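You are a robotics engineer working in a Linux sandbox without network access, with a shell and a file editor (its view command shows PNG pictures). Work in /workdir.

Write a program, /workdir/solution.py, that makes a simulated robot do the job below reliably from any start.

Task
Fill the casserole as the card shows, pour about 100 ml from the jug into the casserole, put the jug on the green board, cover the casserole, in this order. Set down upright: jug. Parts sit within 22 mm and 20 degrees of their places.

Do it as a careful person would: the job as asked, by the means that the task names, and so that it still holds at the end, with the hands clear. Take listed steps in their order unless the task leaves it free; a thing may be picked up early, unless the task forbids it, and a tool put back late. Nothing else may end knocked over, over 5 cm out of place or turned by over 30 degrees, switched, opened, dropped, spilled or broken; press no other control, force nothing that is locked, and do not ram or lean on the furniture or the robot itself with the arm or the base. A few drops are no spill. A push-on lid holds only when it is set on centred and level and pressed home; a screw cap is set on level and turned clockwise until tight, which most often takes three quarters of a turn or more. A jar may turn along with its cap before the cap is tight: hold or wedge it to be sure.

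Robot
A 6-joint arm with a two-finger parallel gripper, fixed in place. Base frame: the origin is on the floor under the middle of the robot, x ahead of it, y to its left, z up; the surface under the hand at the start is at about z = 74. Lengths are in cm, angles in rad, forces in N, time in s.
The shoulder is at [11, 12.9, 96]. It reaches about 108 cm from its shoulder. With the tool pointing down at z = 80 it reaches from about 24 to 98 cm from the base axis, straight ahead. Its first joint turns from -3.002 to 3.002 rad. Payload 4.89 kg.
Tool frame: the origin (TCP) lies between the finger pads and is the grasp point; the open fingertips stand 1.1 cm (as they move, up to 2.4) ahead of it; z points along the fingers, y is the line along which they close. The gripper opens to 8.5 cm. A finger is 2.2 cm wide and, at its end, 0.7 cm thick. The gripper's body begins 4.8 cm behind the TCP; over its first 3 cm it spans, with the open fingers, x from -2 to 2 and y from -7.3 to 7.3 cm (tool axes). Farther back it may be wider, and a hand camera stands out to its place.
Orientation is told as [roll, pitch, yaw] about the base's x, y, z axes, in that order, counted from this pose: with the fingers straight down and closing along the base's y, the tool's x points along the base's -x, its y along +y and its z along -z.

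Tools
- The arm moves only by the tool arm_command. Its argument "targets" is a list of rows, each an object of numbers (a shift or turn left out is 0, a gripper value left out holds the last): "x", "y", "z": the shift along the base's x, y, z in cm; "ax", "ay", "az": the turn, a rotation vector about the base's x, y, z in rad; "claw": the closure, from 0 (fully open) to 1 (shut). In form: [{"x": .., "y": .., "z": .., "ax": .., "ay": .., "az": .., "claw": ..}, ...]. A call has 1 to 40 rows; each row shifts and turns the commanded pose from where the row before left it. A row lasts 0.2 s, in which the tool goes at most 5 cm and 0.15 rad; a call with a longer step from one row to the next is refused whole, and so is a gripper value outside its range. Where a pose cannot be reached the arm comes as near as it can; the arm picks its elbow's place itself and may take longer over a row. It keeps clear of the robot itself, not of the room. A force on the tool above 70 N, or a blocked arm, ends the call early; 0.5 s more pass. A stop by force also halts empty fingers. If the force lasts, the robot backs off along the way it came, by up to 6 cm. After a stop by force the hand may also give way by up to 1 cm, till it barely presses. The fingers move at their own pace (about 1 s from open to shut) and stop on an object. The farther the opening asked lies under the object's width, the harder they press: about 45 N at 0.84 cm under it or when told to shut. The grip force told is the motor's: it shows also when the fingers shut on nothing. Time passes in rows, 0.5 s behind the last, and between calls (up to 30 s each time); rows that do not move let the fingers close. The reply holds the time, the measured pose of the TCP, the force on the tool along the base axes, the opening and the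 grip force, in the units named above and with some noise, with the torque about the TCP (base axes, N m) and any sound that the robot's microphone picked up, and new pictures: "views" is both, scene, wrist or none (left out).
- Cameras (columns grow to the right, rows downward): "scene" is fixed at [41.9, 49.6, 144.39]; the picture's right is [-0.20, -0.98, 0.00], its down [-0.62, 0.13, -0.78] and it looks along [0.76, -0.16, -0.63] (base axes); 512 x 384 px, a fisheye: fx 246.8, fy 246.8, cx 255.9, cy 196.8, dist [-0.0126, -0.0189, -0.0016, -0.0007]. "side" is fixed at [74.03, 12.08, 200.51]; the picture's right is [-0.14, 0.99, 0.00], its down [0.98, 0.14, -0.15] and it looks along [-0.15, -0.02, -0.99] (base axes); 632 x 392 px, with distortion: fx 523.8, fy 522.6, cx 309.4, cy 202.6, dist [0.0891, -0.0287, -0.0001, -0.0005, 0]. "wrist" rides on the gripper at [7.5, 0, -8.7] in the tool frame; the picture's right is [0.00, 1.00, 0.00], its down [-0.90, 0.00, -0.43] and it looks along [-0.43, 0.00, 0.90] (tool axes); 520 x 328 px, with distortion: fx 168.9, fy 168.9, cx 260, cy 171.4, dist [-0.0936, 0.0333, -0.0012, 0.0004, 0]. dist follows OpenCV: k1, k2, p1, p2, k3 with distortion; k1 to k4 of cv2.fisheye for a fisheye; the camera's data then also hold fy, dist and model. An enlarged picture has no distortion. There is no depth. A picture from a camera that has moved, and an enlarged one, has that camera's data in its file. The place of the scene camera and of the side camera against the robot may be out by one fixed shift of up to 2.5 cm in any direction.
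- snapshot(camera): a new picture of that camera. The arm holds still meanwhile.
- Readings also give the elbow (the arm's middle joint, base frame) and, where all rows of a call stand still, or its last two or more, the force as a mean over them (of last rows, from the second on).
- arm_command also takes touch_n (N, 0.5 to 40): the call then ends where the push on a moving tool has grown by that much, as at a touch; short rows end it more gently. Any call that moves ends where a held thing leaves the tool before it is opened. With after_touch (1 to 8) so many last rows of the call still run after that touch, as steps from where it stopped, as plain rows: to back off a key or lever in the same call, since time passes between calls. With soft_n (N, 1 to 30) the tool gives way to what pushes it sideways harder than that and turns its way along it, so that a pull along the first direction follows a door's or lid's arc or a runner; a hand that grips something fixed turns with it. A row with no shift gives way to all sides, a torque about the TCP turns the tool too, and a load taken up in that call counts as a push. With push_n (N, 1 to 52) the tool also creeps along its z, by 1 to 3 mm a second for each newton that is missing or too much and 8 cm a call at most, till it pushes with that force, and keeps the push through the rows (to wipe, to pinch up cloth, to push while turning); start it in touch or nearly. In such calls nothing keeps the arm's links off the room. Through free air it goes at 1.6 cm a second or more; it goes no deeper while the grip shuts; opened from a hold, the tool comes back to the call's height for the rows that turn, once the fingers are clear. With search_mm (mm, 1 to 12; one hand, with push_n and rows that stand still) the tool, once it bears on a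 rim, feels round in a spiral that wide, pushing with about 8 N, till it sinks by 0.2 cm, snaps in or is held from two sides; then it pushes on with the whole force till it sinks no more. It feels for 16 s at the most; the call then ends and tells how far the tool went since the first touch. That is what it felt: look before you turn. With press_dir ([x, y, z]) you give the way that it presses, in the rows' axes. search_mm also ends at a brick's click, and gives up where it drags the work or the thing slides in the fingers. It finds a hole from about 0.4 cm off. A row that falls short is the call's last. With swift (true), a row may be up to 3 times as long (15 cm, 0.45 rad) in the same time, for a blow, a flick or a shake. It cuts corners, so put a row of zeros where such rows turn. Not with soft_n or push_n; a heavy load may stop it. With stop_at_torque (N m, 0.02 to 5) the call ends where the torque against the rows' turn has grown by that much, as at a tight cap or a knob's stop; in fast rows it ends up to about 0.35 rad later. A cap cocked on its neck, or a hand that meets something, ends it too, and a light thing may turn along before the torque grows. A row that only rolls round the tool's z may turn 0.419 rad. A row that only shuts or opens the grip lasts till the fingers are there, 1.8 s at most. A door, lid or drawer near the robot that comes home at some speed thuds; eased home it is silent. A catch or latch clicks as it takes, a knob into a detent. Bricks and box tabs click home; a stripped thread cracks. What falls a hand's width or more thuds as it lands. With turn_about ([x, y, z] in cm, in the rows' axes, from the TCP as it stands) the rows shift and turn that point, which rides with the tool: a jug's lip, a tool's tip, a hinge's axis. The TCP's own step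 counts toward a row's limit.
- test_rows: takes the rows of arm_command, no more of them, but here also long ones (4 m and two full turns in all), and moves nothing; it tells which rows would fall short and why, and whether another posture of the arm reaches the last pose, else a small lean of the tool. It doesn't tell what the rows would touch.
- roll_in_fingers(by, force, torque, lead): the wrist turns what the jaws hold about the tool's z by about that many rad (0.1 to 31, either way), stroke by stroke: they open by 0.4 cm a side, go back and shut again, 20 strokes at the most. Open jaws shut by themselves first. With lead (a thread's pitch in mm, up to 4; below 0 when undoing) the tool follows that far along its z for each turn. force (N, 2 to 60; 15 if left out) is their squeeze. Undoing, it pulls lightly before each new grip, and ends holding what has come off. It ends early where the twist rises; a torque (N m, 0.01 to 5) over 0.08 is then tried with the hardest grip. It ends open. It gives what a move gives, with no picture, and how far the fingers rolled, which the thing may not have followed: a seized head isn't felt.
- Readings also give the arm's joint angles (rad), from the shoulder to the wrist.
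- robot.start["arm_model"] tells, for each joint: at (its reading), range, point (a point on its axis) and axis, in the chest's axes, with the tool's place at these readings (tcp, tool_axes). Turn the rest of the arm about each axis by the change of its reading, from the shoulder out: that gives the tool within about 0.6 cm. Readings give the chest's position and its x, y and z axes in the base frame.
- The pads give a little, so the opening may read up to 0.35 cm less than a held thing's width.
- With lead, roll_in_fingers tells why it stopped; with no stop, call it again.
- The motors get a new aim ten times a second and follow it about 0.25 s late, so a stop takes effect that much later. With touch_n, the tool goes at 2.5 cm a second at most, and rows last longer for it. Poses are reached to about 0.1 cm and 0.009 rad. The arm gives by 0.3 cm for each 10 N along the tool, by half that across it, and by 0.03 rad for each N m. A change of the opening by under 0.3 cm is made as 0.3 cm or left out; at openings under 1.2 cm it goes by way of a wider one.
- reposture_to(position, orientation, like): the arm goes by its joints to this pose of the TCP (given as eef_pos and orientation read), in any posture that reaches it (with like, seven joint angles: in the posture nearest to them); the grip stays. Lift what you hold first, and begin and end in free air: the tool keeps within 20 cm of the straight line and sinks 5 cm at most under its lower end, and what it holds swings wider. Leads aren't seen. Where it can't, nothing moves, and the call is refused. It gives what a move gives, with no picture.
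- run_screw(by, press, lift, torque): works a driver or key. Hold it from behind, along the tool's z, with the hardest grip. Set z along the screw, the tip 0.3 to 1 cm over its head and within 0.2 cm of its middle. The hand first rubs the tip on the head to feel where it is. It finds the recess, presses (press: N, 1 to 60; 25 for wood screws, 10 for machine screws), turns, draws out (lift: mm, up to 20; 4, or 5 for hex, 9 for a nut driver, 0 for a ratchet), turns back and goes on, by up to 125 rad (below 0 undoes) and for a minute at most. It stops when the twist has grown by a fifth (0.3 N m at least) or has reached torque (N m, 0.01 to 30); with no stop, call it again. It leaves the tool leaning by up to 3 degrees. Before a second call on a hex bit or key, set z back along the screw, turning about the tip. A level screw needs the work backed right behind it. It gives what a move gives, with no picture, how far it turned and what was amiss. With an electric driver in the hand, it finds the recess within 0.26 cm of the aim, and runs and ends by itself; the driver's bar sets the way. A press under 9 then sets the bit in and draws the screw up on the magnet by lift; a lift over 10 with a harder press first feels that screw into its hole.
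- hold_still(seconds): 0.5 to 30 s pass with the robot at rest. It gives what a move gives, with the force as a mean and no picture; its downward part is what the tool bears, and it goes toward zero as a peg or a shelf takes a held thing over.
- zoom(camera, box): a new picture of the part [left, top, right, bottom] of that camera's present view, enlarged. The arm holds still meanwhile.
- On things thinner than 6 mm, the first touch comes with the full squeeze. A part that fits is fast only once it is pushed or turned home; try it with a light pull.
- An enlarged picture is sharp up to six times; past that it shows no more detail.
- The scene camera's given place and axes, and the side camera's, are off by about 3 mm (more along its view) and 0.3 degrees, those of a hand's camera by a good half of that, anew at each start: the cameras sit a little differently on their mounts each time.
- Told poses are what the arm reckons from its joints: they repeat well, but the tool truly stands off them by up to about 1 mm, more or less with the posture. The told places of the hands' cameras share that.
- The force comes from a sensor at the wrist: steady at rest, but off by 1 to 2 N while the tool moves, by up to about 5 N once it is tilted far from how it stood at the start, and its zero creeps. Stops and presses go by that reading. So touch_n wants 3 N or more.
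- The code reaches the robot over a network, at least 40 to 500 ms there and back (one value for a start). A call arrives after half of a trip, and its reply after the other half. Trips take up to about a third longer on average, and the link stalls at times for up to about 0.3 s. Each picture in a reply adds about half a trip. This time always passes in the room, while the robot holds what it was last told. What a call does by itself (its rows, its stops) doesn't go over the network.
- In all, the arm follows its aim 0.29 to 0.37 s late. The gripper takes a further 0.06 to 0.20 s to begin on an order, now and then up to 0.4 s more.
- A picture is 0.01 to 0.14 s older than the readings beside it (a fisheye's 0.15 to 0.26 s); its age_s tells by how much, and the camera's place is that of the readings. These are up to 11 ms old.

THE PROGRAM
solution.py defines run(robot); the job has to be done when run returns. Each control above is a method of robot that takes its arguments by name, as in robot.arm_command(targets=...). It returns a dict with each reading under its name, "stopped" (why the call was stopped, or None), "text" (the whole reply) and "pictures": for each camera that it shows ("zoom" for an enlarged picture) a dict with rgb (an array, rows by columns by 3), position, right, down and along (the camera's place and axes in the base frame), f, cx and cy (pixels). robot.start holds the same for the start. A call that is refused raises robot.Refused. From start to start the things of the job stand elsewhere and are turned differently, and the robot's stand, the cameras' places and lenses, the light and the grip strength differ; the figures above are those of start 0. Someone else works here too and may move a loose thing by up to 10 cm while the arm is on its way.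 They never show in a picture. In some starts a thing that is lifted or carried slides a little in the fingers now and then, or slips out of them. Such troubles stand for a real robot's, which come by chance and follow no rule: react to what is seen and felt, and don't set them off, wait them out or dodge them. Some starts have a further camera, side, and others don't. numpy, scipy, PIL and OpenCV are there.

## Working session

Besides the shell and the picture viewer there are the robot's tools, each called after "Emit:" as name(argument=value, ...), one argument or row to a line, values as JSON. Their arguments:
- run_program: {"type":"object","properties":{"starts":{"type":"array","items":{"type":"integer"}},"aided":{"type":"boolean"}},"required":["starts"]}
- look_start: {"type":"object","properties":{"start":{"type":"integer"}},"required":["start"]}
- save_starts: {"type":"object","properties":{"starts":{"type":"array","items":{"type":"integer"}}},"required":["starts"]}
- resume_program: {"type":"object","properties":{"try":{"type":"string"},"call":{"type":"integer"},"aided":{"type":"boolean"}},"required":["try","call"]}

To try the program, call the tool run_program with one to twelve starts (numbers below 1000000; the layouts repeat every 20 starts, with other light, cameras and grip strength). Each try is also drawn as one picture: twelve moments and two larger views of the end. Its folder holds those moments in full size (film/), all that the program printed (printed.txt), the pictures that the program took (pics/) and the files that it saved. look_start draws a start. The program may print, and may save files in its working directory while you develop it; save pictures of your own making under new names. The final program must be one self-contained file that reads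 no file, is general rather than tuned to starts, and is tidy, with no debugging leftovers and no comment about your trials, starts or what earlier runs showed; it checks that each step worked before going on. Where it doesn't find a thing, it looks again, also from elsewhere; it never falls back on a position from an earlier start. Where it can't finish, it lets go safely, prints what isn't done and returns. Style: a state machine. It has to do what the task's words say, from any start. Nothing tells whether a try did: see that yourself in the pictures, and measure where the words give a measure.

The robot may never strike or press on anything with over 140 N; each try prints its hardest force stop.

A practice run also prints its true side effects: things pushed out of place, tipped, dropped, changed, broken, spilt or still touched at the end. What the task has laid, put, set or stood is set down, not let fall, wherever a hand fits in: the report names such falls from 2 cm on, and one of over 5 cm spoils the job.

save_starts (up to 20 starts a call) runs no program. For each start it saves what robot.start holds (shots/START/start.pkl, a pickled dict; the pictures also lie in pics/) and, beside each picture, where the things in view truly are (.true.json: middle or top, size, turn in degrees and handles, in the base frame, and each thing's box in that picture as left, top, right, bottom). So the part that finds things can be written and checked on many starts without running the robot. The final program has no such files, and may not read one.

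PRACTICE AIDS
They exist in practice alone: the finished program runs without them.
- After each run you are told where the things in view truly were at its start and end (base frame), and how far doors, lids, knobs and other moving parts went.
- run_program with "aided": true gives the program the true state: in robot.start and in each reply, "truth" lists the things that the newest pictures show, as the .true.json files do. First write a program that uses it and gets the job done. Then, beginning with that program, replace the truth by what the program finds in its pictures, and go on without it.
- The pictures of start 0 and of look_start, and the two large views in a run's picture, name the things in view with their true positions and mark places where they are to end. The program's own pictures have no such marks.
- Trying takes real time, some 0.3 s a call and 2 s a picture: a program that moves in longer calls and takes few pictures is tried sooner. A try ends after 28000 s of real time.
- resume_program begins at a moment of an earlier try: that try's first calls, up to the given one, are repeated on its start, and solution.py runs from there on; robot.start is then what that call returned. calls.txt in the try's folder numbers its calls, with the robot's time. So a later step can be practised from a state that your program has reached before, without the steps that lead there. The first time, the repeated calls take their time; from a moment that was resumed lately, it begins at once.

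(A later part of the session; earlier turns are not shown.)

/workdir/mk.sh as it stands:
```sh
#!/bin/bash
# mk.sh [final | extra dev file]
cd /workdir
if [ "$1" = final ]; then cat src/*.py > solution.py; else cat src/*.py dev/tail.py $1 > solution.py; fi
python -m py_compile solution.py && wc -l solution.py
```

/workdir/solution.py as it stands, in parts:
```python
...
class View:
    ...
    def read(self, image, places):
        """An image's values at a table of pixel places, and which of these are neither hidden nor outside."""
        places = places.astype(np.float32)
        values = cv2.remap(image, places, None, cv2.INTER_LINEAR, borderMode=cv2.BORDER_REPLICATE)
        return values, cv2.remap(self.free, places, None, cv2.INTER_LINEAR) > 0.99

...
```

View /workdir/v/a.png

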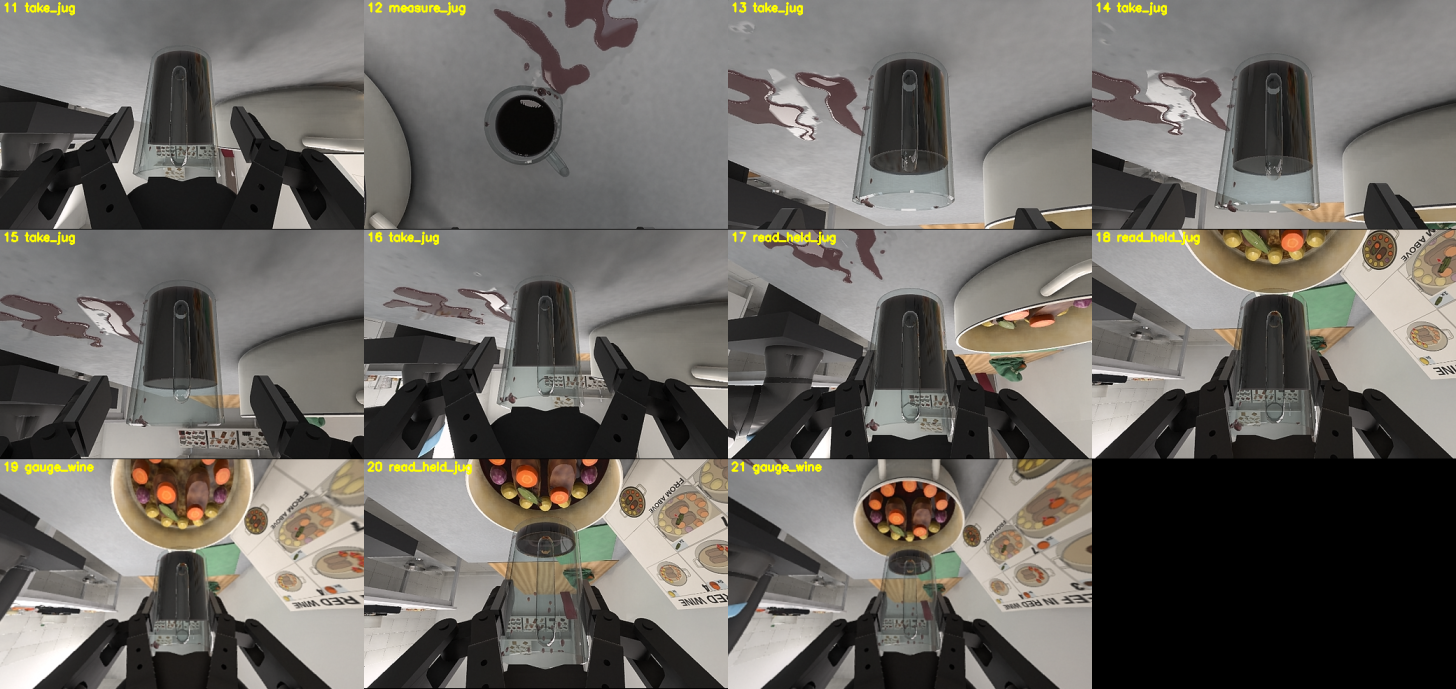

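```bash
cd /workdir && grep "track_pot" runs/063_start145/log.txt | cut -c1-100; awk '$1>800' runs/063_start145/log.txt | grep -v "pic " | cut -c1-140 | tail -28; echo; grep "track_pot" runs/062_start145/log.txt | cut -c1-100;  tail -14 runs/062_start145/log.txt | grep -v "pic " | cut -c1-140
```

```text
 659.8      track_pot -> [67.01  8.53] z74.02 y-92 q0.92
 662.1      track_pot -> [67.01  8.53] z74.02 y-92 q0.91
 664.6      track_pot -> [67.01  8.53] z74.02 y-92 q0.85
 730.8      track_pot -> [67.01  8.56] z74.02 y-92 q0.99
 759.3      track_pot -> [67.01  8.62] z74.02 y-92 q0.98
 804.7      track_pot -> [67.19  8.71] z74.02 y-92 q0.94
 804.7   # [67.16  8.88 97.17] y8 p0 r-0 w3.96/2.80 39.5N [ 0.1 -0.7 -5.2] 
 804.7      track_pot -> [67.19  8.71] z74.02 y-92 q0.94
 807.2   # [67.14  8.87 90.64] y8 p-0 r0 w3.96/2.80 39.8N [ 0.1 -0.7 -4.9] 
 810.4   # [67.1   8.87 88.56] y8 p0 r0 w3.96/2.80 39.5N [-0.1 -0.8 -4.5] stopped in row 13: the force on the tool changed by as much as was
 827.7   # [67.23  8.66 88.48] y10 p-1 r-0 w3.96/2.80 40.0N [ 4.  -1.4  0.6] 
 830.0   # [67.23  8.66 88.49] y10 p-1 r-0 w6.56/6.50 0.0N [ 0.1 -0.7  0.7] 
 831.5   # [67.03  8.85 93.94] y8 p-0 r-0 w6.56/6.50 0.0N [-0.1 -0.8  0.4] 
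 831.5 STATE check_lid
 833.2   # [ 66.52   8.88 105.22] y8 p0 r0 w8.52/8.50 0.1N [ 0.2 -0.3  0.8] 
 833.2      fit_lid -> [67.25  8.68] z81.92 y0 q0.93
 833.2 STATE decide
 833.2 STATE finish

 693.2      track_pot -> [67.01  8.62] z74.02 y-92 q0.90
 722.0      track_pot -> [67.01  8.53] z74.02 y-92 q0.98
 767.0      track_pot -> [67.19  8.81] z74.02 y-92 q0.93
 761.2 STATE cover
 767.0   # [67.14  8.9  97.12] y9 p-0 r-0 w3.96/2.80 39.8N [ 0.1 -0.7 -5.7] 
 767.0      track_pot -> [67.19  8.81] z74.02 y-92 q0.93
 769.4   # [67.08  8.89 90.61] y8 p-0 r0 w3.96/2.80 39.9N [-0.2 -1.1 -5.1] 
 773.0   # [67.1   8.88 88.12] y8 p0 r0 w3.96/2.80 40.1N [ 0.1 -0.5 -4.8] stopped in row 15: the force on the tool changed by as much as was
 774.6   # [67.03  8.84 88.12] y8 p0 r0 w6.56/6.50 0.1N [-0.1 -0.6  0.5] 
 776.1   # [67.09  8.94 94.13] y8 p-0 r-0 w6.56/6.50 0.0N [ 0.1 -0.6  0.8] 
 776.1 STATE check_lid
 777.8   # [ 66.51   8.87 105.3 ] y8 p0 r0 w8.52/8.50 0.0N [ 0.1 -0.9  0.2] 
 777.8      fit_lid -> [67.1  8.9] z81.92 y0 q0.94
 777.8 STATE decide
 777.8 STATE finish
```

```bash
cd /workdir && ./mk.sh final && cp solution.py /tmp/final_064.py && rm -rf /tmp/src_ctx7 && cp -r src /tmp/src_ctx7 && awk 'length>125' solution.py; python -m pyflakes solution.py 2>&1 | head; python - <<'E'
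import re,ast
s=open('solution.py').read(); t=ast.parse(s)
names=set()
for n in ast.walk(t):
    if isinstance(n,(ast.FunctionDef,ast.ClassDef)): names.add(n.name)
    if isinstance(n,ast.Name) and isinstance(n.ctx,ast.Store): names.add(n.id)
    if isinstance(n,ast.Attribute) and isinstance(n.ctx,ast.Store): names.add(n.attr)
print([n for n in names if len(re.findall(r'\b'+n+r'\b',s))<2])
print(re.findall(r'left_ml|open\(|pickle|truth',s))
E
sed -n '/def take_jug/,/def check_jug/p' solution.py | sed -n '26,140p'
```

```text
1987 solution.py
python3.13: No module named pyflakes
[]
[]
            levels.append(wine_level(view, jug.xy, jug.z, 0.5)[1])
        arm.grip(2 * JUG_OUTER - 1.2)
        if not arm.holds() or abs(arm.width - 2 * JUG_OUTER) > 0.5:
            self.leave_jug()
            raise Disturbed('the fingers did not close on the jug')
        self.held, self.taken, room.jug = 'jug', take, None
        self.levels, self.sag, self.tilt = [ml for ml in levels if ml is not None], 0.0, 0.0
        arm.move(self.aloft(take), step=3, gently=True)
        self.read_held_jug()
        return self.regrip_jug if self.doubts else self.decide

    def leave_jug(self, length=9):
        self.arm.grip(self.arm.opening)
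        self.held = None
        self.arm.move(backed_off(self.arm.pose, length), step=2)

    def read_held_jug(self):
        """Take the wine's level and how far the jug has slid. Where it is not seen as it was taken, it may hang far down."""
        arm = self.arm
        self.keep_hold()
        foot = arm.pose.xyz[2] - JUG_GRIP
        view = arm.look(np.vstack([circle(arm.pose.xyz, foot + rise, 4) for rise in (-3, JUG_HEIGHT)]))
        seen, ml = wine_level(view, arm.pose.xyz[:2], foot, 0.75)
        if ml is None:
            self.sag, self.doubts = MOST_SAG, self.doubts + 1
        else:
            self.sag, self.doubts = foot - seen, 0
            self.levels.append(ml)

    def stand_jug(self, put):
        """Set the jug down by feel and take the hand away."""
        arm = self.arm
        self.travel(self.aloft(put))
        self.read_held_jug()
        arm.move(shifted(put, (max(self.sag, 0) + 1.5) * UP), step=3, gently=True)
        if not arm.feel(shifted(put, -1.5 * UP)):
            raise Disturbed('the jug did not touch down')
        self.room.jug = Spot(put.xyz[:2], put.xyz[2] - JUG_GRIP, put.yaw + np.pi, 1.0)
        self.leave_jug()

    def regrip_jug(self):
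        self.attempt('get a firm hold of the jug', 5)
        self.stand_jug(self.taken)
        raise Disturbed('the jug did not sit in the fingers as it was taken')

    def upright_for_pouring(self, sag):
        upright = plan_pour(self.arm, self.room, self.taken, sag)
        if not upright:
            raise Unfinished('there is no room to pour')
        return upright

    def gauge_wine(self):
        """From well above the casserole: see that it is still there and how much wine is left to pour."""
        arm, room = self.arm, self.room
        tries = self.attempt('pour the wine', 20)
        upright = self.upright_for_pouring(0.0)
        over = upright._replace(xyz=at(room.pot.xy, room.table + POT_HEIGHT))
        lookouts = [shifted(over, rise * UP - back * heading(over.yaw))
                    for rise in (19, 16, 13) for back in np.roll([6, 12, 10, 8], -tries)]
        self.travel(next(filter(self.clear, lookouts), self.aloft(upright)))
        self.read_held_jug()
        pot = track_pot(arm.overview(), room.pot)
        if not pot or distance(pot.xy, room.pot.xy) > 1.5:
            room.pot = pot or room.pot
            return self.gauge_wine
        emptied = self.tilt >= MOST_TILT
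        agreed = len(self.levels) > 3 or len(self.levels) > 1 and np.ptp(self.levels) < 7
        if not emptied and (self.doubts or not agreed):
            return self.regrip_jug if self.doubts > 2 else self.gauge_wine
        self.poured_ml = max(self.first_ml - np.median(self.levels), 0)
        self.poured = emptied or self.poured_ml > POUR_ML - 6
        return self.put_jug if self.poured else self.pour

    def pour(self):
        """Tilt the jug as far as leaves the right amount in it, and bring it back."""
        arm, room = self.arm, self.room
        upright, left = self.upright_for_pouring(self.sag), np.median(self.levels)
        self.first_ml = self.first_ml or left
        aim = max(self.first_ml - POUR_ML, 0)
        further = min(self.tilt + 0.7 * (tilt_for(aim) - tilt_for(left)), MOST_TILT)
        start, most = max(tilt_for(left) - 0.12, 0), max(tilt_for(aim - POUR_LAG), further)

        def tilts(first, last, step):
            count = int(abs(last - first) / step) + 2
            return [pouring(room, upright, self.sag, tilt) for tilt in np.linspace(first, last, count)]

        self.travel(pouring(room, upright, self.sag, 0))
        stopped = arm.follow(tilts(0, start, 0.06) + tilts(start, most, 0.018), rest=6)
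        self.tilt, self.levels = (upright.pitch - arm.pose.pitch, []) if stopped else (most, [aim])
        stopped = arm.follow(tilts(self.tilt, 0, 0.08), rest=3) or stopped
        if stopped:
            raise Disturbed(f'the pour was cut short ({stopped})')
        self.keep_hold()
        return self.gauge_wine

    def put_jug(self):
        arm, room = self.arm, self.room
        self.attempt('put the jug on the board', 6)
        put = plan_jug_grasp(arm, room, room.board.xy, room.board.z, np.radians(np.arange(0, 360, 15)), [self.taken.pitch])
        if not put:
            raise Unfinished('there is no room to put the jug on the board')
        lookouts = [shifted(put, 20 * UP - back * heading(put.yaw)) for back in (18, 14, 10, 5)]
        self.travel(next(filter(self.clear, lookouts), self.aloft(put)))
        self.keep_hold()
        board = track_board(arm.overview(), room.board)
        if board and distance(board.xy, room.board.xy) > 2.0:
            room.board = board
            return self.put_jug
        self.stand_jug(put)
        return self.check_jug

    def check_jug(self):
```

Emit:
run_program(
  starts=[150,151,152,153,154,155,156,157,158,159],
)

```text
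start 150: the program ran to its end; ended at 738 s after 323 calls; force stops 0; side effects: none; picture: runs/064_start150/film.png
truly, at the start (base frame, cm): casserole middle [64.4, 14.3, 78.3], turned -89.0 degrees; seared beef joint middle [56.6, -32.3, 76.7], turned 100.0 degrees; seared beef joint middle [55.2, -19.4, 76.7], turned 94.0 degrees; carrot chunk middle [83.5, -32.4, 76.2], turned 153.0 degrees; carrot chunk middle [82.8, -26.1, 76.2], turned 100.0 degrees; carrot chunk middle [82.1, -19.7, 76.2], turned -120.0 degrees; carrot chunk middle [81.3, -13.4, 76.2], turned 149.0 degrees; carrot chunk middle [77.2, -33.1, 76.2], turned 142.0 degrees; potato half middle [71.0, -33.8, 76.0], turned -172.0 degrees; potato half middle [70.3, -27.5, 76.0], turned -82.0 degrees; potato half middle [69.5, -21.1, 76.0], turned -148.0 degrees; potato half middle [68.8, -14.8, 76.0], turned 132.0 degrees; potato half middle [75.1, -14.1, 76.0], turned -157.0 degrees; peeled shallot middle [76.5, -26.8, 76.4], turned 103.0 degrees; peeled shallot middle [75.8, -20.4, 76.4], turned -176.0 degrees; carrot round middle [64.3, -34.6, 75.4], turned -150.0 degrees
truly, at the end (base frame, cm): casserole middle [64.4, 14.3, 78.3], turned -89.0 degrees; seared beef joint middle [67.8, 14.7, 76.4], turned 90.0 degrees; seared beef joint middle [61.1, 14.2, 76.4], turned 92.0 degrees; carrot chunk middle [72.0, 18.9, 75.9], turned -153.0 degrees; carrot chunk middle [68.7, 22.0, 75.9], turned 179.0 degrees; carrot chunk middle [64.3, 23.1, 75.9], turned -14.0 degrees; carrot chunk middle [56.6, 18.7, 75.9], turned 100.0 degrees; carrot chunk middle [59.7, 22.1, 75.9], turned 108.0 degrees; potato half middle [69.1, 6.9, 75.8], turned 118.0 degrees; potato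 half middle [64.7, 5.4, 75.8], turned -86.0 degrees; potato half middle [60.2, 6.4, 75.8], turned -120.0 degrees; potato half middle [56.6, 9.7, 75.8], turned -150.0 degrees; potato half middle [72.2, 10.1, 75.8], turned 149.0 degrees; peeled shallot middle [73.2, 14.5, 76.2], turned 125.0 degrees; peeled shallot middle [55.4, 14.1, 76.2], turned -160.0 degrees; carrot round middle [67.5, 12.1, 78.9], turned -123.0 degrees
Trying again: the fingers closed on no potato half.
Done: filled, 100 ml poured, the jug on the board, the lid on.

start 151: the program ran to its end; ended at 652 s after 305 calls; force stops 0; side effects: none; picture: runs/064_start151/film.png
truly, at the start (base frame, cm): casserole middle [64.0, 19.6, 78.3], turned -93.0 degrees; seared beef joint middle [35.6, -20.5, 76.7], turned 91.0 degrees; seared beef joint middle [36.1, -7.5, 76.7], turned 86.0 degrees; carrot chunk middle [62.2, -24.5, 76.2], turned 145.0 degrees; carrot chunk middle [62.4, -18.1, 76.2], turned 91.0 degrees; carrot chunk middle [62.7, -11.7, 76.2], turned -129.0 degrees; carrot chunk middle [62.9, -5.3, 76.2], turned 141.0 degrees; carrot chunk middle [55.9, -24.3, 76.2], turned 133.0 degrees; potato half middle [49.6, -24.1, 76.0], turned 179.0 degrees; potato half middle [49.9, -17.7, 76.0], turned -91.0 degrees; potato half middle [50.1, -11.3, 76.0], turned -156.0 degrees; potato half middle [50.3, -4.9, 76.0], turned 124.0 degrees; potato half middle [56.6, -5.1, 76.0], turned -165.0 degrees; peeled shallot middle [56.2, -17.9, 76.4], turned 94.0 degrees; peeled shallot middle [56.4, -11.5, 76.4], turned 175.0 degrees; carrot round middle [42.9, -23.8, 75.4], turned -159.0 degrees
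truly, at the end (base frame, cm): casserole middle [64.0, 19.6, 78.3], turned -93.0 degrees; seared beef joint middle [67.4, 19.6, 76.4], turned 86.0 degrees; seared beef joint middle [60.7, 19.7, 76.4], turned 87.0 degrees; carrot chunk middle [71.9, 23.5, 75.9], turned -164.0 degrees; carrot chunk middle [68.8, 27.0, 75.9], turned 166.0 degrees; carrot chunk middle [64.5, 28.5, 75.9], turned -31.0 degrees; carrot chunk middle [60.0, 27.6, 75.9], turned 83.0 degrees; carrot chunk middle [56.4, 24.5, 75.9], turned 126.0 degrees; potato half middle [68.3, 11.7, 75.8], turned 118.0 degrees; potato half middle [56.0, 15.4, 75.8], turned 29.0 degrees; potato half middle [63.6, 10.5, 75.8], turned -95.0 degrees; potato half middle [59.2, 11.8, 75.8], turned -124.0 degrees; potato half middle [71.5, 14.7, 75.8], turned 146.0 degrees; peeled shallot middle [72.7, 19.1, 76.2], turned 111.0 degrees; peeled shallot middle [54.9, 20.1, 76.2], turned -175.0 degrees; carrot round middle [66.9, 17.3, 78.9], turned -134.0 degrees
Done: filled, 100 ml poured, the jug on the board, the lid on.

start 152: the program ran to its end; ended at 709 s after 304 calls; force stops 0; side effects: none; picture: runs/064_start152/film.png
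truly, at the start (base frame, cm): casserole middle [70.5, -42.7, 78.3], turned -138.0 degrees; seared beef joint middle [47.8, -53.7, 76.7], turned -47.0 degrees; seared beef joint middle [56.2, -63.6, 76.7], turned -52.0 degrees; carrot chunk middle [25.5, -68.6, 76.2], turned 7.0 degrees; carrot chunk middle [29.6, -73.5, 76.2], turned -46.0 degrees; carrot chunk middle [33.7, -78.4, 76.2], turned 94.0 degrees; carrot chunk middle [37.9, -83.3, 76.2], turned 3.0 degrees; carrot chunk middle [30.3, -64.5, 76.2], turned -4.0 degrees; potato half middle [35.1, -60.5, 76.0], turned 42.0 degrees; potato half middle [39.2, -65.3, 76.0], turned 132.0 degrees; potato half middle [43.4, -70.2, 76.0], turned 66.0 degrees; potato half middle [47.5, -75.1, 76.0], turned -14.0 degrees; potato half middle [42.7, -79.2, 76.0], turned 57.0 degrees; peeled shallot middle [34.4, -69.4, 76.4], turned -43.0 degrees; peeled shallot middle [38.5, -74.3, 76.4], turned 38.0 degrees; carrot round middle [40.2, -56.1, 75.4], turned 64.0 degrees
truly, at the end (base frame, cm): casserole middle [70.5, -42.7, 78.3], turned -138.0 degrees; seared beef joint middle [68.2, -40.4, 76.4], turned 41.0 degrees; seared beef joint middle [72.7, -45.3, 76.4], turned 42.0 degrees; carrot chunk middle [73.3, -34.2, 75.9], turned -27.0 degrees; carrot chunk middle [77.1, -36.7, 75.9], turned -111.0 degrees; carrot chunk middle [79.1, -40.9, 75.9], turned 176.0 degrees; carrot chunk middle [79.0, -45.4, 75.9], turned 55.0 degrees; carrot chunk middle [68.6, -34.0, 75.9], turned -13.0 degrees; potato half middle [61.8, -40.1, 75.8], turned 163.0 degrees; potato half middle [61.7, -44.9, 75.8], turned -168.0 degrees; potato half middle [64.1, -48.9, 75.8], turned 41.0 degrees; potato half middle [67.9, -51.3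, 75.8], turned -105.0 degrees; potato half middle [72.4, -51.5, 75.8], turned 104.0 degrees; peeled shallot middle [64.4, -36.2, 76.2], turned -23.0 degrees; peeled shallot middle [76.4, -49.3, 76.2], turned 57.0 degrees; carrot round middle [69.9, -38.8, 78.9], turned 69.0 degrees
Done: filled, 101 ml poured, the jug on the board, the lid on.

start 153: the program ran to its end; ended at 770 s after 304 calls; force stops 0; side effects: none; picture: runs/064_start153/film.png
truly, at the start (base frame, cm): casserole middle [69.2, 18.6, 78.3], turned -89.0 degrees; seared beef joint middle [65.3, -16.1, 76.7], turned -104.0 degrees; seared beef joint middle [61.5, -28.5, 76.7], turned -109.0 degrees; carrot chunk middle [40.7, -5.2, 76.2], turned -50.0 degrees; carrot chunk middle [38.9, -11.4, 76.2], turned -104.0 degrees; carrot chunk middle [37.0, -17.5, 76.2], turned 36.0 degrees; carrot chunk middle [35.1, -23.6, 76.2], turned -54.0 degrees; carrot chunk middle [46.8, -7.1, 76.2], turned -62.0 degrees; potato half middle [52.8, -9.0, 76.0], turned -16.0 degrees; potato half middle [50.9, -15.1, 76.0], turned 74.0 degrees; potato half middle [49.0, -21.2, 76.0], turned 9.0 degrees; potato half middle [47.1, -27.3, 76.0], turned -71.0 degrees; potato half middle [41.1, -25.4, 76.0], turned -1.0 degrees; peeled shallot middle [44.9, -13.2, 76.4], turned -101.0 degrees; peeled shallot middle [43.0, -19.3, 76.4], turned -20.0 degrees; carrot round middle [59.2, -10.9, 75.4], turned 6.0 degrees
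truly, at the end (base frame, cm): casserole middle [69.2, 18.6, 78.3], turned -89.0 degrees; seared beef joint middle [65.9, 18.4, 76.4], turned -90.0 degrees; seared beef joint middle [72.6, 18.8, 76.4], turned -89.0 degrees; carrot chunk middle [73.6, 26.5, 75.9], turned 20.0 degrees; carrot chunk middle [64.7, 26.3, 75.9], turned -144.0 degrees; carrot chunk middle [61.4, 23.1, 75.9], turned 36.0 degrees; carrot chunk middle [69.1, 27.6, 75.9], turned -105.0 degrees; carrot chunk middle [76.9, 23.3, 75.9], turned -21.0 degrees; potato half middle [69.5, 9.8, 75.8], turned -87.0 degrees; potato half middle [61.5, 14.0, 75.8], turned 34.0 degrees; potato half middle [74.0, 11.0, 75.8], turned -57.0 degrees; potato half middle [77.1, 14.3, 75.8], turned -27.0 degrees; potato half middle [65.0, 10.8, 75.8], turned 61.0 degrees; peeled shallot middle [60.3, 18.6, 76.2], turned -81.0 degrees; peeled shallot middle [78.1, 18.8, 76.2], turned 9.0 degrees; carrot round middle [72.4, 16.5, 78.9], turned 14.0 degrees
Done: filled, 100 ml poured, the jug on the board, the lid on.

start 154: the program ran to its end; ended at 655 s after 323 calls; force stops 0; side effects: none; picture: runs/064_start154/film.png
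truly, at the start (base frame, cm): casserole middle [68.7, 12.0, 78.3], turned -92.0 degrees; seared beef joint middle [73.1, -45.7, 76.7], turned 139.0 degrees; seared beef joint middle [63.7, -36.7, 76.7], turned 134.0 degrees; carrot chunk middle [93.8, -28.6, 76.2], turned -167.0 degrees; carrot chunk middle [89.2, -24.1, 76.2], turned 140.0 degrees; carrot chunk middle [84.5, -19.7, 76.2], turned -81.0 degrees; carrot chunk middle [79.9, -15.3, 76.2], turned -171.0 degrees; carrot chunk middle [89.4, -33.1, 76.2], turned -178.0 degrees; potato half middle [85.1, -37.7, 76.0], turned -133.0 degrees; potato half middle [80.4, -33.2, 76.0], turned -42.0 degrees; potato half middle [75.8, -28.8, 76.0], turned -108.0 degrees; potato half middle [71.2, -24.4, 76.0], turned 172.0 degrees; potato half middle [75.6, -19.8, 76.0], turned -117.0 degrees; peeled shallot middle [84.8, -28.7, 76.4], turned 143.0 degrees; peeled shallot middle [80.2, -24.3, 76.4], turned -137.0 degrees; carrot round middle [80.4, -42.5, 75.4], turned -110.0 degrees
truly, at the end (base frame, cm): casserole middle [68.7, 12.0, 78.3], turned -92.0 degrees; seared beef joint middle [72.2, 12.1, 76.4], turned 87.0 degrees; seared beef joint middle [65.5, 12.1, 76.4], turned 88.0 degrees; carrot chunk middle [69.1, 20.8, 75.9], turned 119.0 degrees; carrot chunk middle [73.3, 19.4, 75.9], turned -146.0 degrees; carrot chunk middle [64.5, 19.9, 75.9], turned -128.0 degrees; carrot chunk middle [61.2, 16.7, 75.9], turned 164.0 degrees; carrot chunk middle [76.5, 16.1, 75.9], turned -126.0 degrees; potato half middle [76.3, 7.2, 75.8], turned 145.0 degrees; potato half middle [73.0, 4.3, 75.8], turned -58.0 degrees; potato half middle [68.6, 3.0, 75.8], turned -92.0 degrees; potato half middle [64.2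, 4.2, 75.8], turned -125.0 degrees; potato half middle [60.8, 7.7, 75.8], turned -154.0 degrees; peeled shallot middle [77.5, 11.6, 76.2], turned 161.0 degrees; peeled shallot middle [59.8, 12.2, 76.2], turned -116.0 degrees; carrot round middle [71.7, 9.7, 78.9], turned -87.0 degrees
Trying again: the fingers closed on no shallot.
Done: filled, 101 ml poured, the jug on the board, the lid on.

start 155: the program ran to its end; ended at 672 s after 304 calls; force stops 0; side effects: none; picture: runs/064_start155/film.png
truly, at the start (base frame, cm): casserole middle [66.0, -39.8, 78.3], turned -134.0 degrees; seared beef joint middle [19.1, -61.5, 76.7], turned 58.0 degrees; seared beef joint middle [26.6, -50.9, 76.7], turned 52.0 degrees; carrot chunk middle [39.0, -79.5, 76.2], turned 111.0 degrees; carrot chunk middle [42.7, -74.3, 76.2], turned 58.0 degrees; carrot chunk middle [46.5, -69.1, 76.2], turned -162.0 degrees; carrot chunk middle [50.2, -63.9, 76.2], turned 107.0 degrees; carrot chunk middle [33.9, -75.9, 76.2], turned 100.0 degrees; potato half middle [28.8, -72.2, 76.0], turned 146.0 degrees; potato half middle [32.5, -67.0, 76.0], turned -124.0 degrees; potato half middle [36.2, -61.8, 76.0], turned 170.0 degrees; potato half middle [39.9, -56.6, 76.0], turned 91.0 degrees; potato half middle [45.0, -60.3, 76.0], turned 161.0 degrees; peeled shallot middle [37.6, -70.7, 76.4], turned 61.0 degrees; peeled shallot middle [41.3, -65.5, 76.4], turned 142.0 degrees; carrot round middle [23.3, -68.3, 75.4], turned 168.0 degrees
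truly, at the end (base frame, cm): casserole middle [66.0, -39.8, 78.3], turned -134.0 degrees; seared beef joint middle [68.7, -42.0, 76.4], turned 46.0 degrees; seared beef joint middle [63.7, -37.6, 76.4], turned 47.0 degrees; carrot chunk middle [74.6, -41.9, 75.9], turned 166.0 degrees; carrot chunk middle [74.5, -37.5, 75.9], turned 138.0 degrees; carrot chunk middle [68.2, -31.1, 75.9], turned 154.0 degrees; carrot chunk middle [63.4, -31.1, 75.9], turned 89.0 degrees; carrot chunk middle [72.3, -33.4, 75.9], turned 36.0 degrees; potato half middle [68.5, -48.4, 75.8], turned 103.0 degrees; potato half middle [60.1, -46.3, 75.8], turned -131.0 degrees; potato half middle [57.3, -42.6, 75.8], turned -164.0 degrees; potato half middle [57.1, -37.7, 75.8], turned 163.0 degrees; potato half middle [64.1, -48.6, 75.8], turned 74.0 degrees; peeled shallot middle [72.3, -45.8, 76.2], turned 84.0 degrees; peeled shallot middle [59.5, -33.7, 76.2], turned 159.0 degrees; carrot round middle [66.7, -43.6, 78.9], turned -165.0 degrees
Done: filled, 100 ml poured, the jug on the board, the lid on.

start 156: the program ran to its end; ended at 707 s after 325 calls; force stops 0; side effects: none; picture: runs/064_start156/film.png
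truly, at the start (base frame, cm): casserole middle [69.3, 27.4, 78.3], turned -89.0 degrees; seared beef joint middle [55.7, -3.0, 76.7], turned -34.0 degrees; seared beef joint middle [66.0, -10.8, 76.7], turned -39.0 degrees; carrot chunk middle [37.1, -22.4, 76.2], turned 20.0 degrees; carrot chunk middle [42.2, -26.2, 76.2], turned -34.0 degrees; carrot chunk middle [47.3, -30.1, 76.2], turned 106.0 degrees; carrot chunk middle [52.4, -34.0, 76.2], turned 16.0 degrees; carrot chunk middle [40.9, -17.4, 76.2], turned 8.0 degrees; potato half middle [44.7, -12.3, 76.0], turned 54.0 degrees; potato half middle [49.8, -16.2, 76.0], turned 144.0 degrees; potato half middle [54.9, -20.0, 76.0], turned 79.0 degrees; potato half middle [60.0, -23.9, 76.0], turned -1.0 degrees; potato half middle [56.2, -28.9, 76.0], turned 70.0 degrees; peeled shallot middle [46.0, -21.2, 76.4], turned -31.0 degrees; peeled shallot middle [51.1, -25.1, 76.4], turned 50.0 degrees; carrot round middle [48.7, -7.0, 75.4], turned 76.0 degrees
truly, at the end (base frame, cm): casserole middle [69.3, 27.4, 78.3], turned -89.0 degrees; seared beef joint middle [66.0, 27.3, 76.4], turned -90.0 degrees; seared beef joint middle [72.7, 27.5, 76.4], turned -90.0 degrees; carrot chunk middle [61.5, 31.8, 75.9], turned 26.0 degrees; carrot chunk middle [69.2, 36.4, 75.9], turned -87.0 degrees; carrot chunk middle [73.6, 35.2, 75.9], turned -157.0 degrees; carrot chunk middle [76.9, 32.0, 75.9], turned 53.0 degrees; carrot chunk middle [64.8, 35.0, 75.9], turned -3.0 degrees; potato half middle [61.6, 22.8, 75.8], turned 30.0 degrees; potato half middle [65.1, 19.4, 75.8], turned -120.0 degrees; potato half middle [69.5, 18.4, 75.8], turned 90.0 degrees; potato half middle [77.2, 23.1, 75.8], turned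 -26.0 degrees; potato half middle [73.9, 19.9, 75.8], turned 120.0 degrees; peeled shallot middle [60.3, 27.2, 76.2], turned -2.0 degrees; peeled shallot middle [78.1, 27.6, 76.2], turned 79.0 degrees; carrot round middle [66.1, 29.6, 78.9], turned 80.0 degrees
Trying again: the fingers closed on no carrot chunk.
Done: filled, 100 ml poured, the jug on the board, the lid on.

start 157: the program ran to its end; ended at 719 s after 324 calls; force stops 0; side effects: none; picture: runs/064_start157/film.png
truly, at the start (base frame, cm): casserole middle [70.1, -42.1, 78.3], turned -138.0 degrees; seared beef joint middle [28.9, -50.5, 76.7], turned -12.0 degrees; seared beef joint middle [41.5, -53.8, 76.7], turned -17.0 degrees; carrot chunk middle [19.1, -75.5, 76.2], turned 42.0 degrees; carrot chunk middle [25.2, -77.1, 76.2], turned -11.0 degrees; carrot chunk middle [31.4, -78.8, 76.2], turned 128.0 degrees; carrot chunk middle [37.6, -80.4, 76.2], turned 38.0 degrees; carrot chunk middle [20.7, -69.4, 76.2], turned 31.0 degrees; potato half middle [22.3, -63.3, 76.0], turned 76.0 degrees; potato half middle [28.5, -65.0, 76.0], turned 167.0 degrees; potato half middle [34.7, -66.6, 76.0], turned 101.0 degrees; potato half middle [40.9, -68.3, 76.0], turned 21.0 degrees; potato half middle [39.2, -74.3, 76.0], turned 92.0 degrees; peeled shallot middle [26.9, -71.1, 76.4], turned -8.0 degrees; peeled shallot middle [33.0, -72.7, 76.4], turned 72.0 degrees; carrot round middle [24.0, -56.8, 75.4], turned 98.0 degrees
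truly, at the end (base frame, cm): casserole middle [70.1, -42.1, 78.3], turned -138.0 degrees; seared beef joint middle [67.9, -39.8, 76.4], turned 40.0 degrees; seared beef joint middle [72.1, -44.9, 76.4], turned 41.0 degrees; carrot chunk middle [73.0, -33.6, 75.9], turned 15.0 degrees; carrot chunk middle [76.9, -36.3, 75.9], turned -74.0 degrees; carrot chunk middle [78.6, -40.6, 75.9], turned -148.0 degrees; carrot chunk middle [78.5, -44.9, 75.9], turned 88.0 degrees; carrot chunk middle [68.3, -33.3, 75.9], turned 30.0 degrees; potato half middle [61.5, -39.2, 75.8], turned 156.0 degrees; potato half middle [61.3, -44.1, 75.8], turned -167.0 degrees; potato half middle [63.7, -48.0, 75.8], turned 38.0 degrees; potato half middle [67.5, -50.8, 75.8], turned 74.0 degrees; potato half middle [71.8, -50.8, 75.8], turned 100.0 degrees; peeled shallot middle [64.1, -35.4, 76.2], turned 20.0 degrees; peeled shallot middle [75.8, -48.6, 76.2], turned 93.0 degrees; carrot round middle [69.6, -38.1, 78.9], turned 116.0 degrees
Trying again: the fingers closed on no potato half.
Done: filled, 100 ml poured, the jug on the board, the lid on.

start 158: the program ran to its end; ended at 757 s after 319 calls; force stops 0; side effects: spilled 6 ml or g; something was spilt; picture: runs/064_start158/film.png
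truly, at the start (base frame, cm): casserole middle [60.8, -44.2, 78.3], turned -133.0 degrees; seared beef joint middle [13.4, -68.8, 76.7], turned 72.0 degrees; seared beef joint middle [18.1, -56.7, 76.7], turned 67.0 degrees; carrot chunk middle [37.2, -81.4, 76.2], turned 126.0 degrees; carrot chunk middle [39.5, -75.4, 76.2], turned 72.0 degrees; carrot chunk middle [41.8, -69.4, 76.2], turned -148.0 degrees; carrot chunk middle [44.1, -63.5, 76.2], turned 122.0 degrees; carrot chunk middle [31.3, -79.1, 76.2], turned 114.0 degrees; potato half middle [25.4, -76.8, 76.0], turned 160.0 degrees; potato half middle [27.7, -70.8, 76.0], turned -110.0 degrees; potato half middle [30.1, -64.9, 76.0], turned -175.0 degrees; potato half middle [32.4, -58.9, 76.0], turned 105.0 degrees; potato half middle [38.2, -61.2, 76.0], turned 175.0 degrees; peeled shallot middle [33.6, -73.1, 76.4], turned 75.0 degrees; peeled shallot middle [35.9, -67.2, 76.4], turned 156.0 degrees; carrot round middle [19.2, -74.4, 75.4], turned -178.0 degrees
truly, at the end (base frame, cm): casserole middle [60.8, -44.2, 78.3], turned -133.0 degrees; seared beef joint middle [63.3, -46.4, 76.4], turned 45.0 degrees; seared beef joint middle [58.4, -41.9, 76.4], turned 47.0 degrees; carrot chunk middle [69.3, -46.3, 75.9], turned -179.0 degrees; carrot chunk middle [69.1, -41.8, 75.9], turned 155.0 degrees; carrot chunk middle [62.8, -35.4, 75.9], turned 175.0 degrees; carrot chunk middle [58.1, -35.6, 75.9], turned 111.0 degrees; carrot chunk middle [66.9, -37.7, 75.9], turned 53.0 degrees; potato half middle [63.2, -52.8, 75.8], turned 106.0 degrees; potato half middle [58.9, -53.0, 75.8], turned -100.0 degrees; potato half middle [52.1, -47.0, 75.8], turned -163.0 degrees; potato half middle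 [51.9, -42.2, 75.8], turned 163.0 degrees; potato half middle [54.6, -50.9, 75.8], turned -135.0 degrees; peeled shallot middle [67.0, -50.3, 76.2], turned 101.0 degrees; peeled shallot middle [54.1, -38.0, 76.2], turned -180.0 degrees; carrot round middle [61.5, -48.0, 78.9], turned -179.0 degrees
Trying again: the arm was stopped (stopped in row 9: the held thing left the tool; the commanded pose is now the measured one).
Done: filled, 100 ml poured, the jug on the board, the lid on.

start 159: the program ran to its end; ended at 809 s after 321 calls; force stops 0; side effects: none; picture: runs/064_start159/film.png
truly, at the start (base frame, cm): casserole middle [67.8, 13.4, 78.3], turned -90.0 degrees; seared beef joint middle [47.6, -29.0, 76.7], turned 59.0 degrees; seared beef joint middle [54.9, -18.3, 76.7], turned 53.0 degrees; carrot chunk middle [67.8, -46.7, 76.2], turned 113.0 degrees; carrot chunk middle [71.4, -41.4, 76.2], turned 59.0 degrees; carrot chunk middle [75.1, -36.1, 76.2], turned -161.0 degrees; carrot chunk middle [78.7, -30.9, 76.2], turned 108.0 degrees; carrot chunk middle [62.6, -43.1, 76.2], turned 101.0 degrees; potato half middle [57.4, -39.6, 76.0], turned 147.0 degrees; potato half middle [61.1, -34.3, 76.0], turned -123.0 degrees; potato half middle [64.7, -29.0, 76.0], turned 171.0 degrees; potato half middle [68.3, -23.7, 76.0], turned 92.0 degrees; potato half middle [73.5, -27.3, 76.0], turned 162.0 degrees; peeled shallot middle [66.2, -37.9, 76.4], turned 62.0 degrees; peeled shallot middle [69.9, -32.6, 76.4], turned 143.0 degrees; carrot round middle [51.9, -35.8, 75.4], turned 169.0 degrees
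truly, at the end (base frame, cm): casserole middle [67.8, 13.4, 78.3], turned -90.0 degrees; seared beef joint middle [64.6, 13.4, 76.4], turned 89.0 degrees; seared beef joint middle [71.1, 13.1, 76.4], turned 90.0 degrees; carrot chunk middle [72.2, 20.9, 75.9], turned -150.0 degrees; carrot chunk middle [63.3, 21.1, 75.9], turned 31.0 degrees; carrot chunk middle [67.8, 22.2, 75.9], turned 143.0 degrees; carrot chunk middle [75.4, 17.7, 75.9], turned 162.0 degrees; carrot chunk middle [60.0, 17.9, 75.9], turned 108.0 degrees; potato half middle [63.4, 5.3, 75.8], turned -130.0 degrees; potato half middle [60.0, 8.8, 75.8], turned -150.0 degrees; potato half middle [72.3, 5.7, 75.8], turned 119.0 degrees; potato half middle [68.0, 4.5, 75.8], turned 90.0 degrees; potato half middle [75.5, 8.8, 75.8], turned 146.0 degrees; peeled shallot middle [58.8, 13.4, 76.2], turned 105.0 degrees; peeled shallot middle [76.5, 13.3, 76.2], turned 167.0 degrees; carrot round middle [64.6, 15.6, 78.9], turned 171.0 degrees
Trying again: the arm was stopped (stopped in row 6: the held thing left the tool; the commanded pose is now the measured one).
Done: filled, 97 ml poured, the jug on the board, the lid on.
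```

```bash
cd /workdir && cat dev/verify.py | head -40; python dev/verify.py 064
```

```text
exec(open('/workdir/dev/lib.py').read())
import re
runs=sorted(glob.glob(f'runs/{sys.argv[1]}_start*'))
rows=[]
for r in runs:
    n=int(r.split('start')[1])
    t=json.load(open(glob.glob(f'shots/{n%20}/pics/*scene.true.json')[0]))
    things=t if isinstance(t,list) else t.get('things',t)
    pot=next(x for x in things if 'casserole' in str(x.get('name')))
    pxy=np.array(pot['centre'][:2]); pyaw=np.radians(pot['yaw'])
    room=Room(); room.table=74.; room.pot=Spot(pxy,74.,pyaw,1)
    fs=sorted(glob.glob(r+'/pics/*_zoom.png')); cams=[(f,json.load(open(f[:-4]+'.json'))) for f in fs]
    def aims(c,xy,z):
        p,a=np.array(c['position']),np.array(c['along']); return a[2]<-0.3 and distance(p+a*(z-p[2])/a[2],xy)
    fill=[f for f,c in cams[:-1] if (aims(c,pxy,80) or 99)<4 and c['position'][2]>100][-1]
    c=load(fill)
    S=380; g=(np.arange(S)-S/2+.5)*29/S
    X,Y=np.meshgrid(g,-g); P=np.stack([X,Y,0*X],-1)@turn(pyaw*UP).T+at(pxy,78.8)
    q=pixels(c,P.reshape(-1,3)).reshape(S,S,2).astype(np.float32)
    im=cv2.remap(c['rgb'][...,::-1],q[...,0],q[...,1],cv2.INTER_CUBIC)
    eye=c['position']
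    for pl in RECIPE:
        if not pl.rise: continue
        go=room.goal(pl); pts=piece_points(pl.kind,go.xy,go.z,go.yaw)
        pts=eye+(pts-eye)*((78.8-eye[2])/(pts[:,2]-eye[2]))[:,None]
        u=(pts-at(pxy,0))@turn(pyaw*UP); px=np.c_[u[:,0]*S/29+S/2,-u[:,1]*S/29+S/2]
        cv2.polylines(im,[cv2.convexHull(np.round(px).astype(np.int32))],True,(255,255,0),1,cv2.LINE_AA)
    fit=lambda f:(lambda i:cv2.resize(i,None,fx=(k:=S/max(i.shape[:2])),fy=k,interpolation=cv2.INTER_AREA))(cv2.imread(f))
    low=[f for f,c in cams[-8:] if c['along'][2]>-0.93 and c['position'][2]<100]
    rows.append((n,im,fit(low[-1] if low else cams[-4][0]),fit(cams[-1][0])))
for k,name in ((1,'fill'),(2,'jug'),(3,'lid')):
    mont([r[k] for r in rows],f'v/{name}.png',4 if k==1 else 5,1 if k==1 else .8,labels=[r[0] for r in rows])
```

View /workdir/v/fill.png

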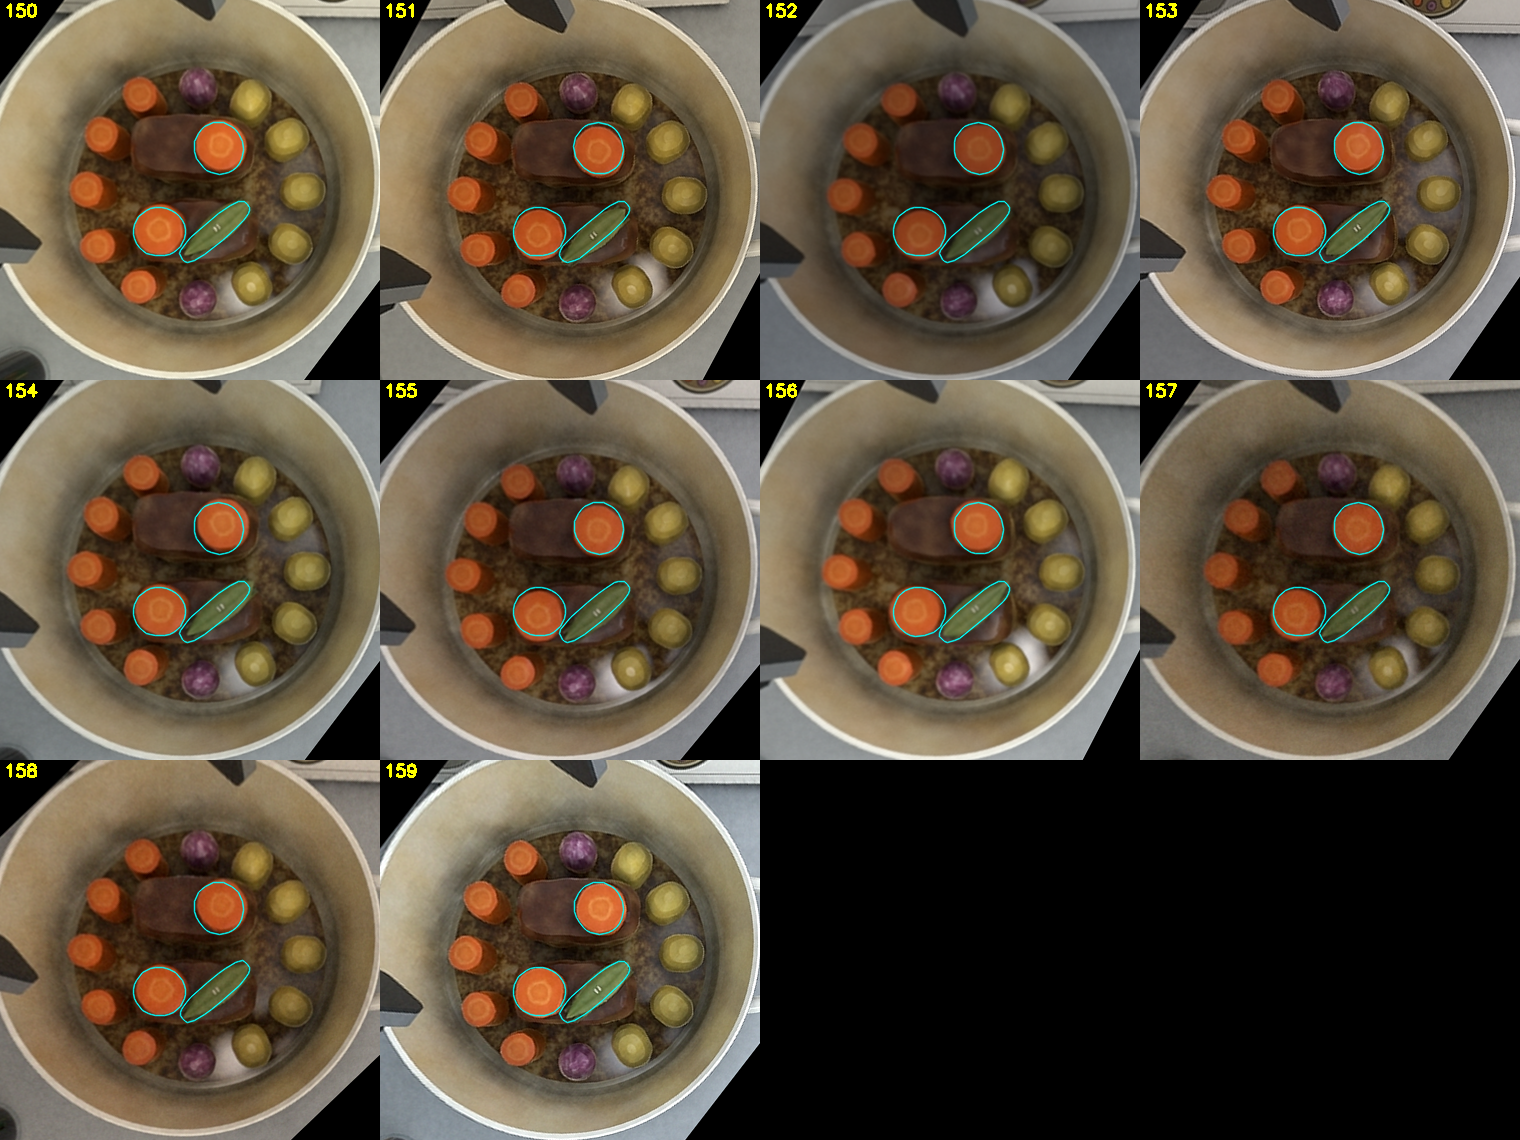

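View /workdir/v/jug.png

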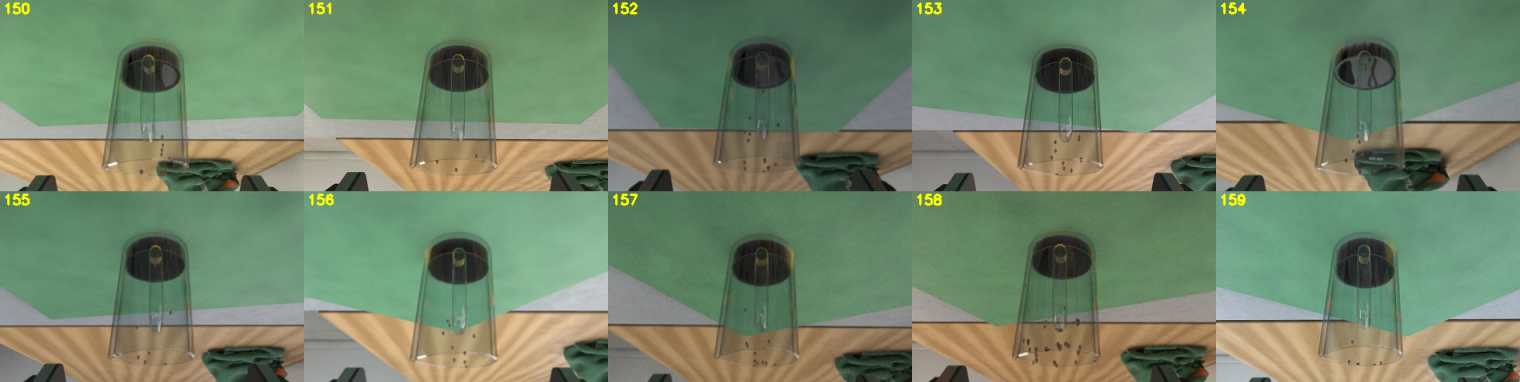

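View /workdir/v/lid.png

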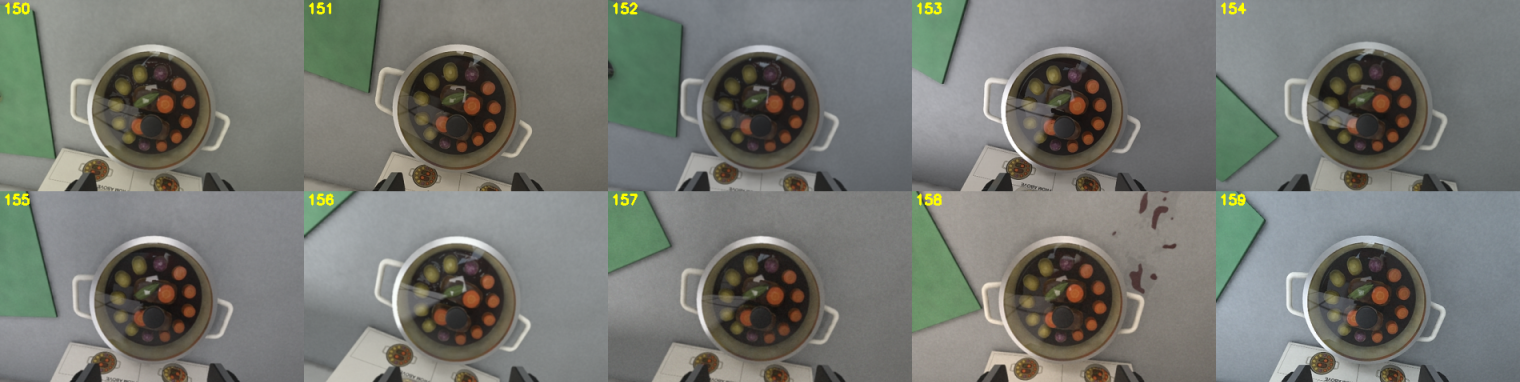

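```bash
cd /workdir && cat dev/upsets.py; python dev/upsets.py 064_start150 064_start154 064_start156 064_start157 064_start158 064_start159
```

```text
exec(open('/workdir/dev/lib.py').read())
ims,labels=[],[]
for r in sys.argv[1:]:
    pics=[p for p in sorted(glob.glob(f'runs/{r}/pics/*.json')) if not p.split('/')[-1].startswith('000')]
    js=[json.load(open(p)) for p in pics]
    high=[i for i,(p,j) in enumerate(zip(pics,js)) if 'zoom' in p and 115<j['position'][2]<117 and i>6]
    first=js[high[0]]['position']; high=[i for i in high if distance(js[i]['position'],first)<3]
    for i in high[1:-2]:
        ims+= [cv2.resize(cv2.imread(pics[k][:-5]+'.png'),(400,252),interpolation=cv2.INTER_AREA) for k in (high[0],i-1,i)]
        labels+=[r[9:]+' first',pics[i-1].split('/')[-1][:3]+' before',pics[i].split('/')[-1][:3]+' after']
mont(ims,'v/a.png',3,1,labels)
```

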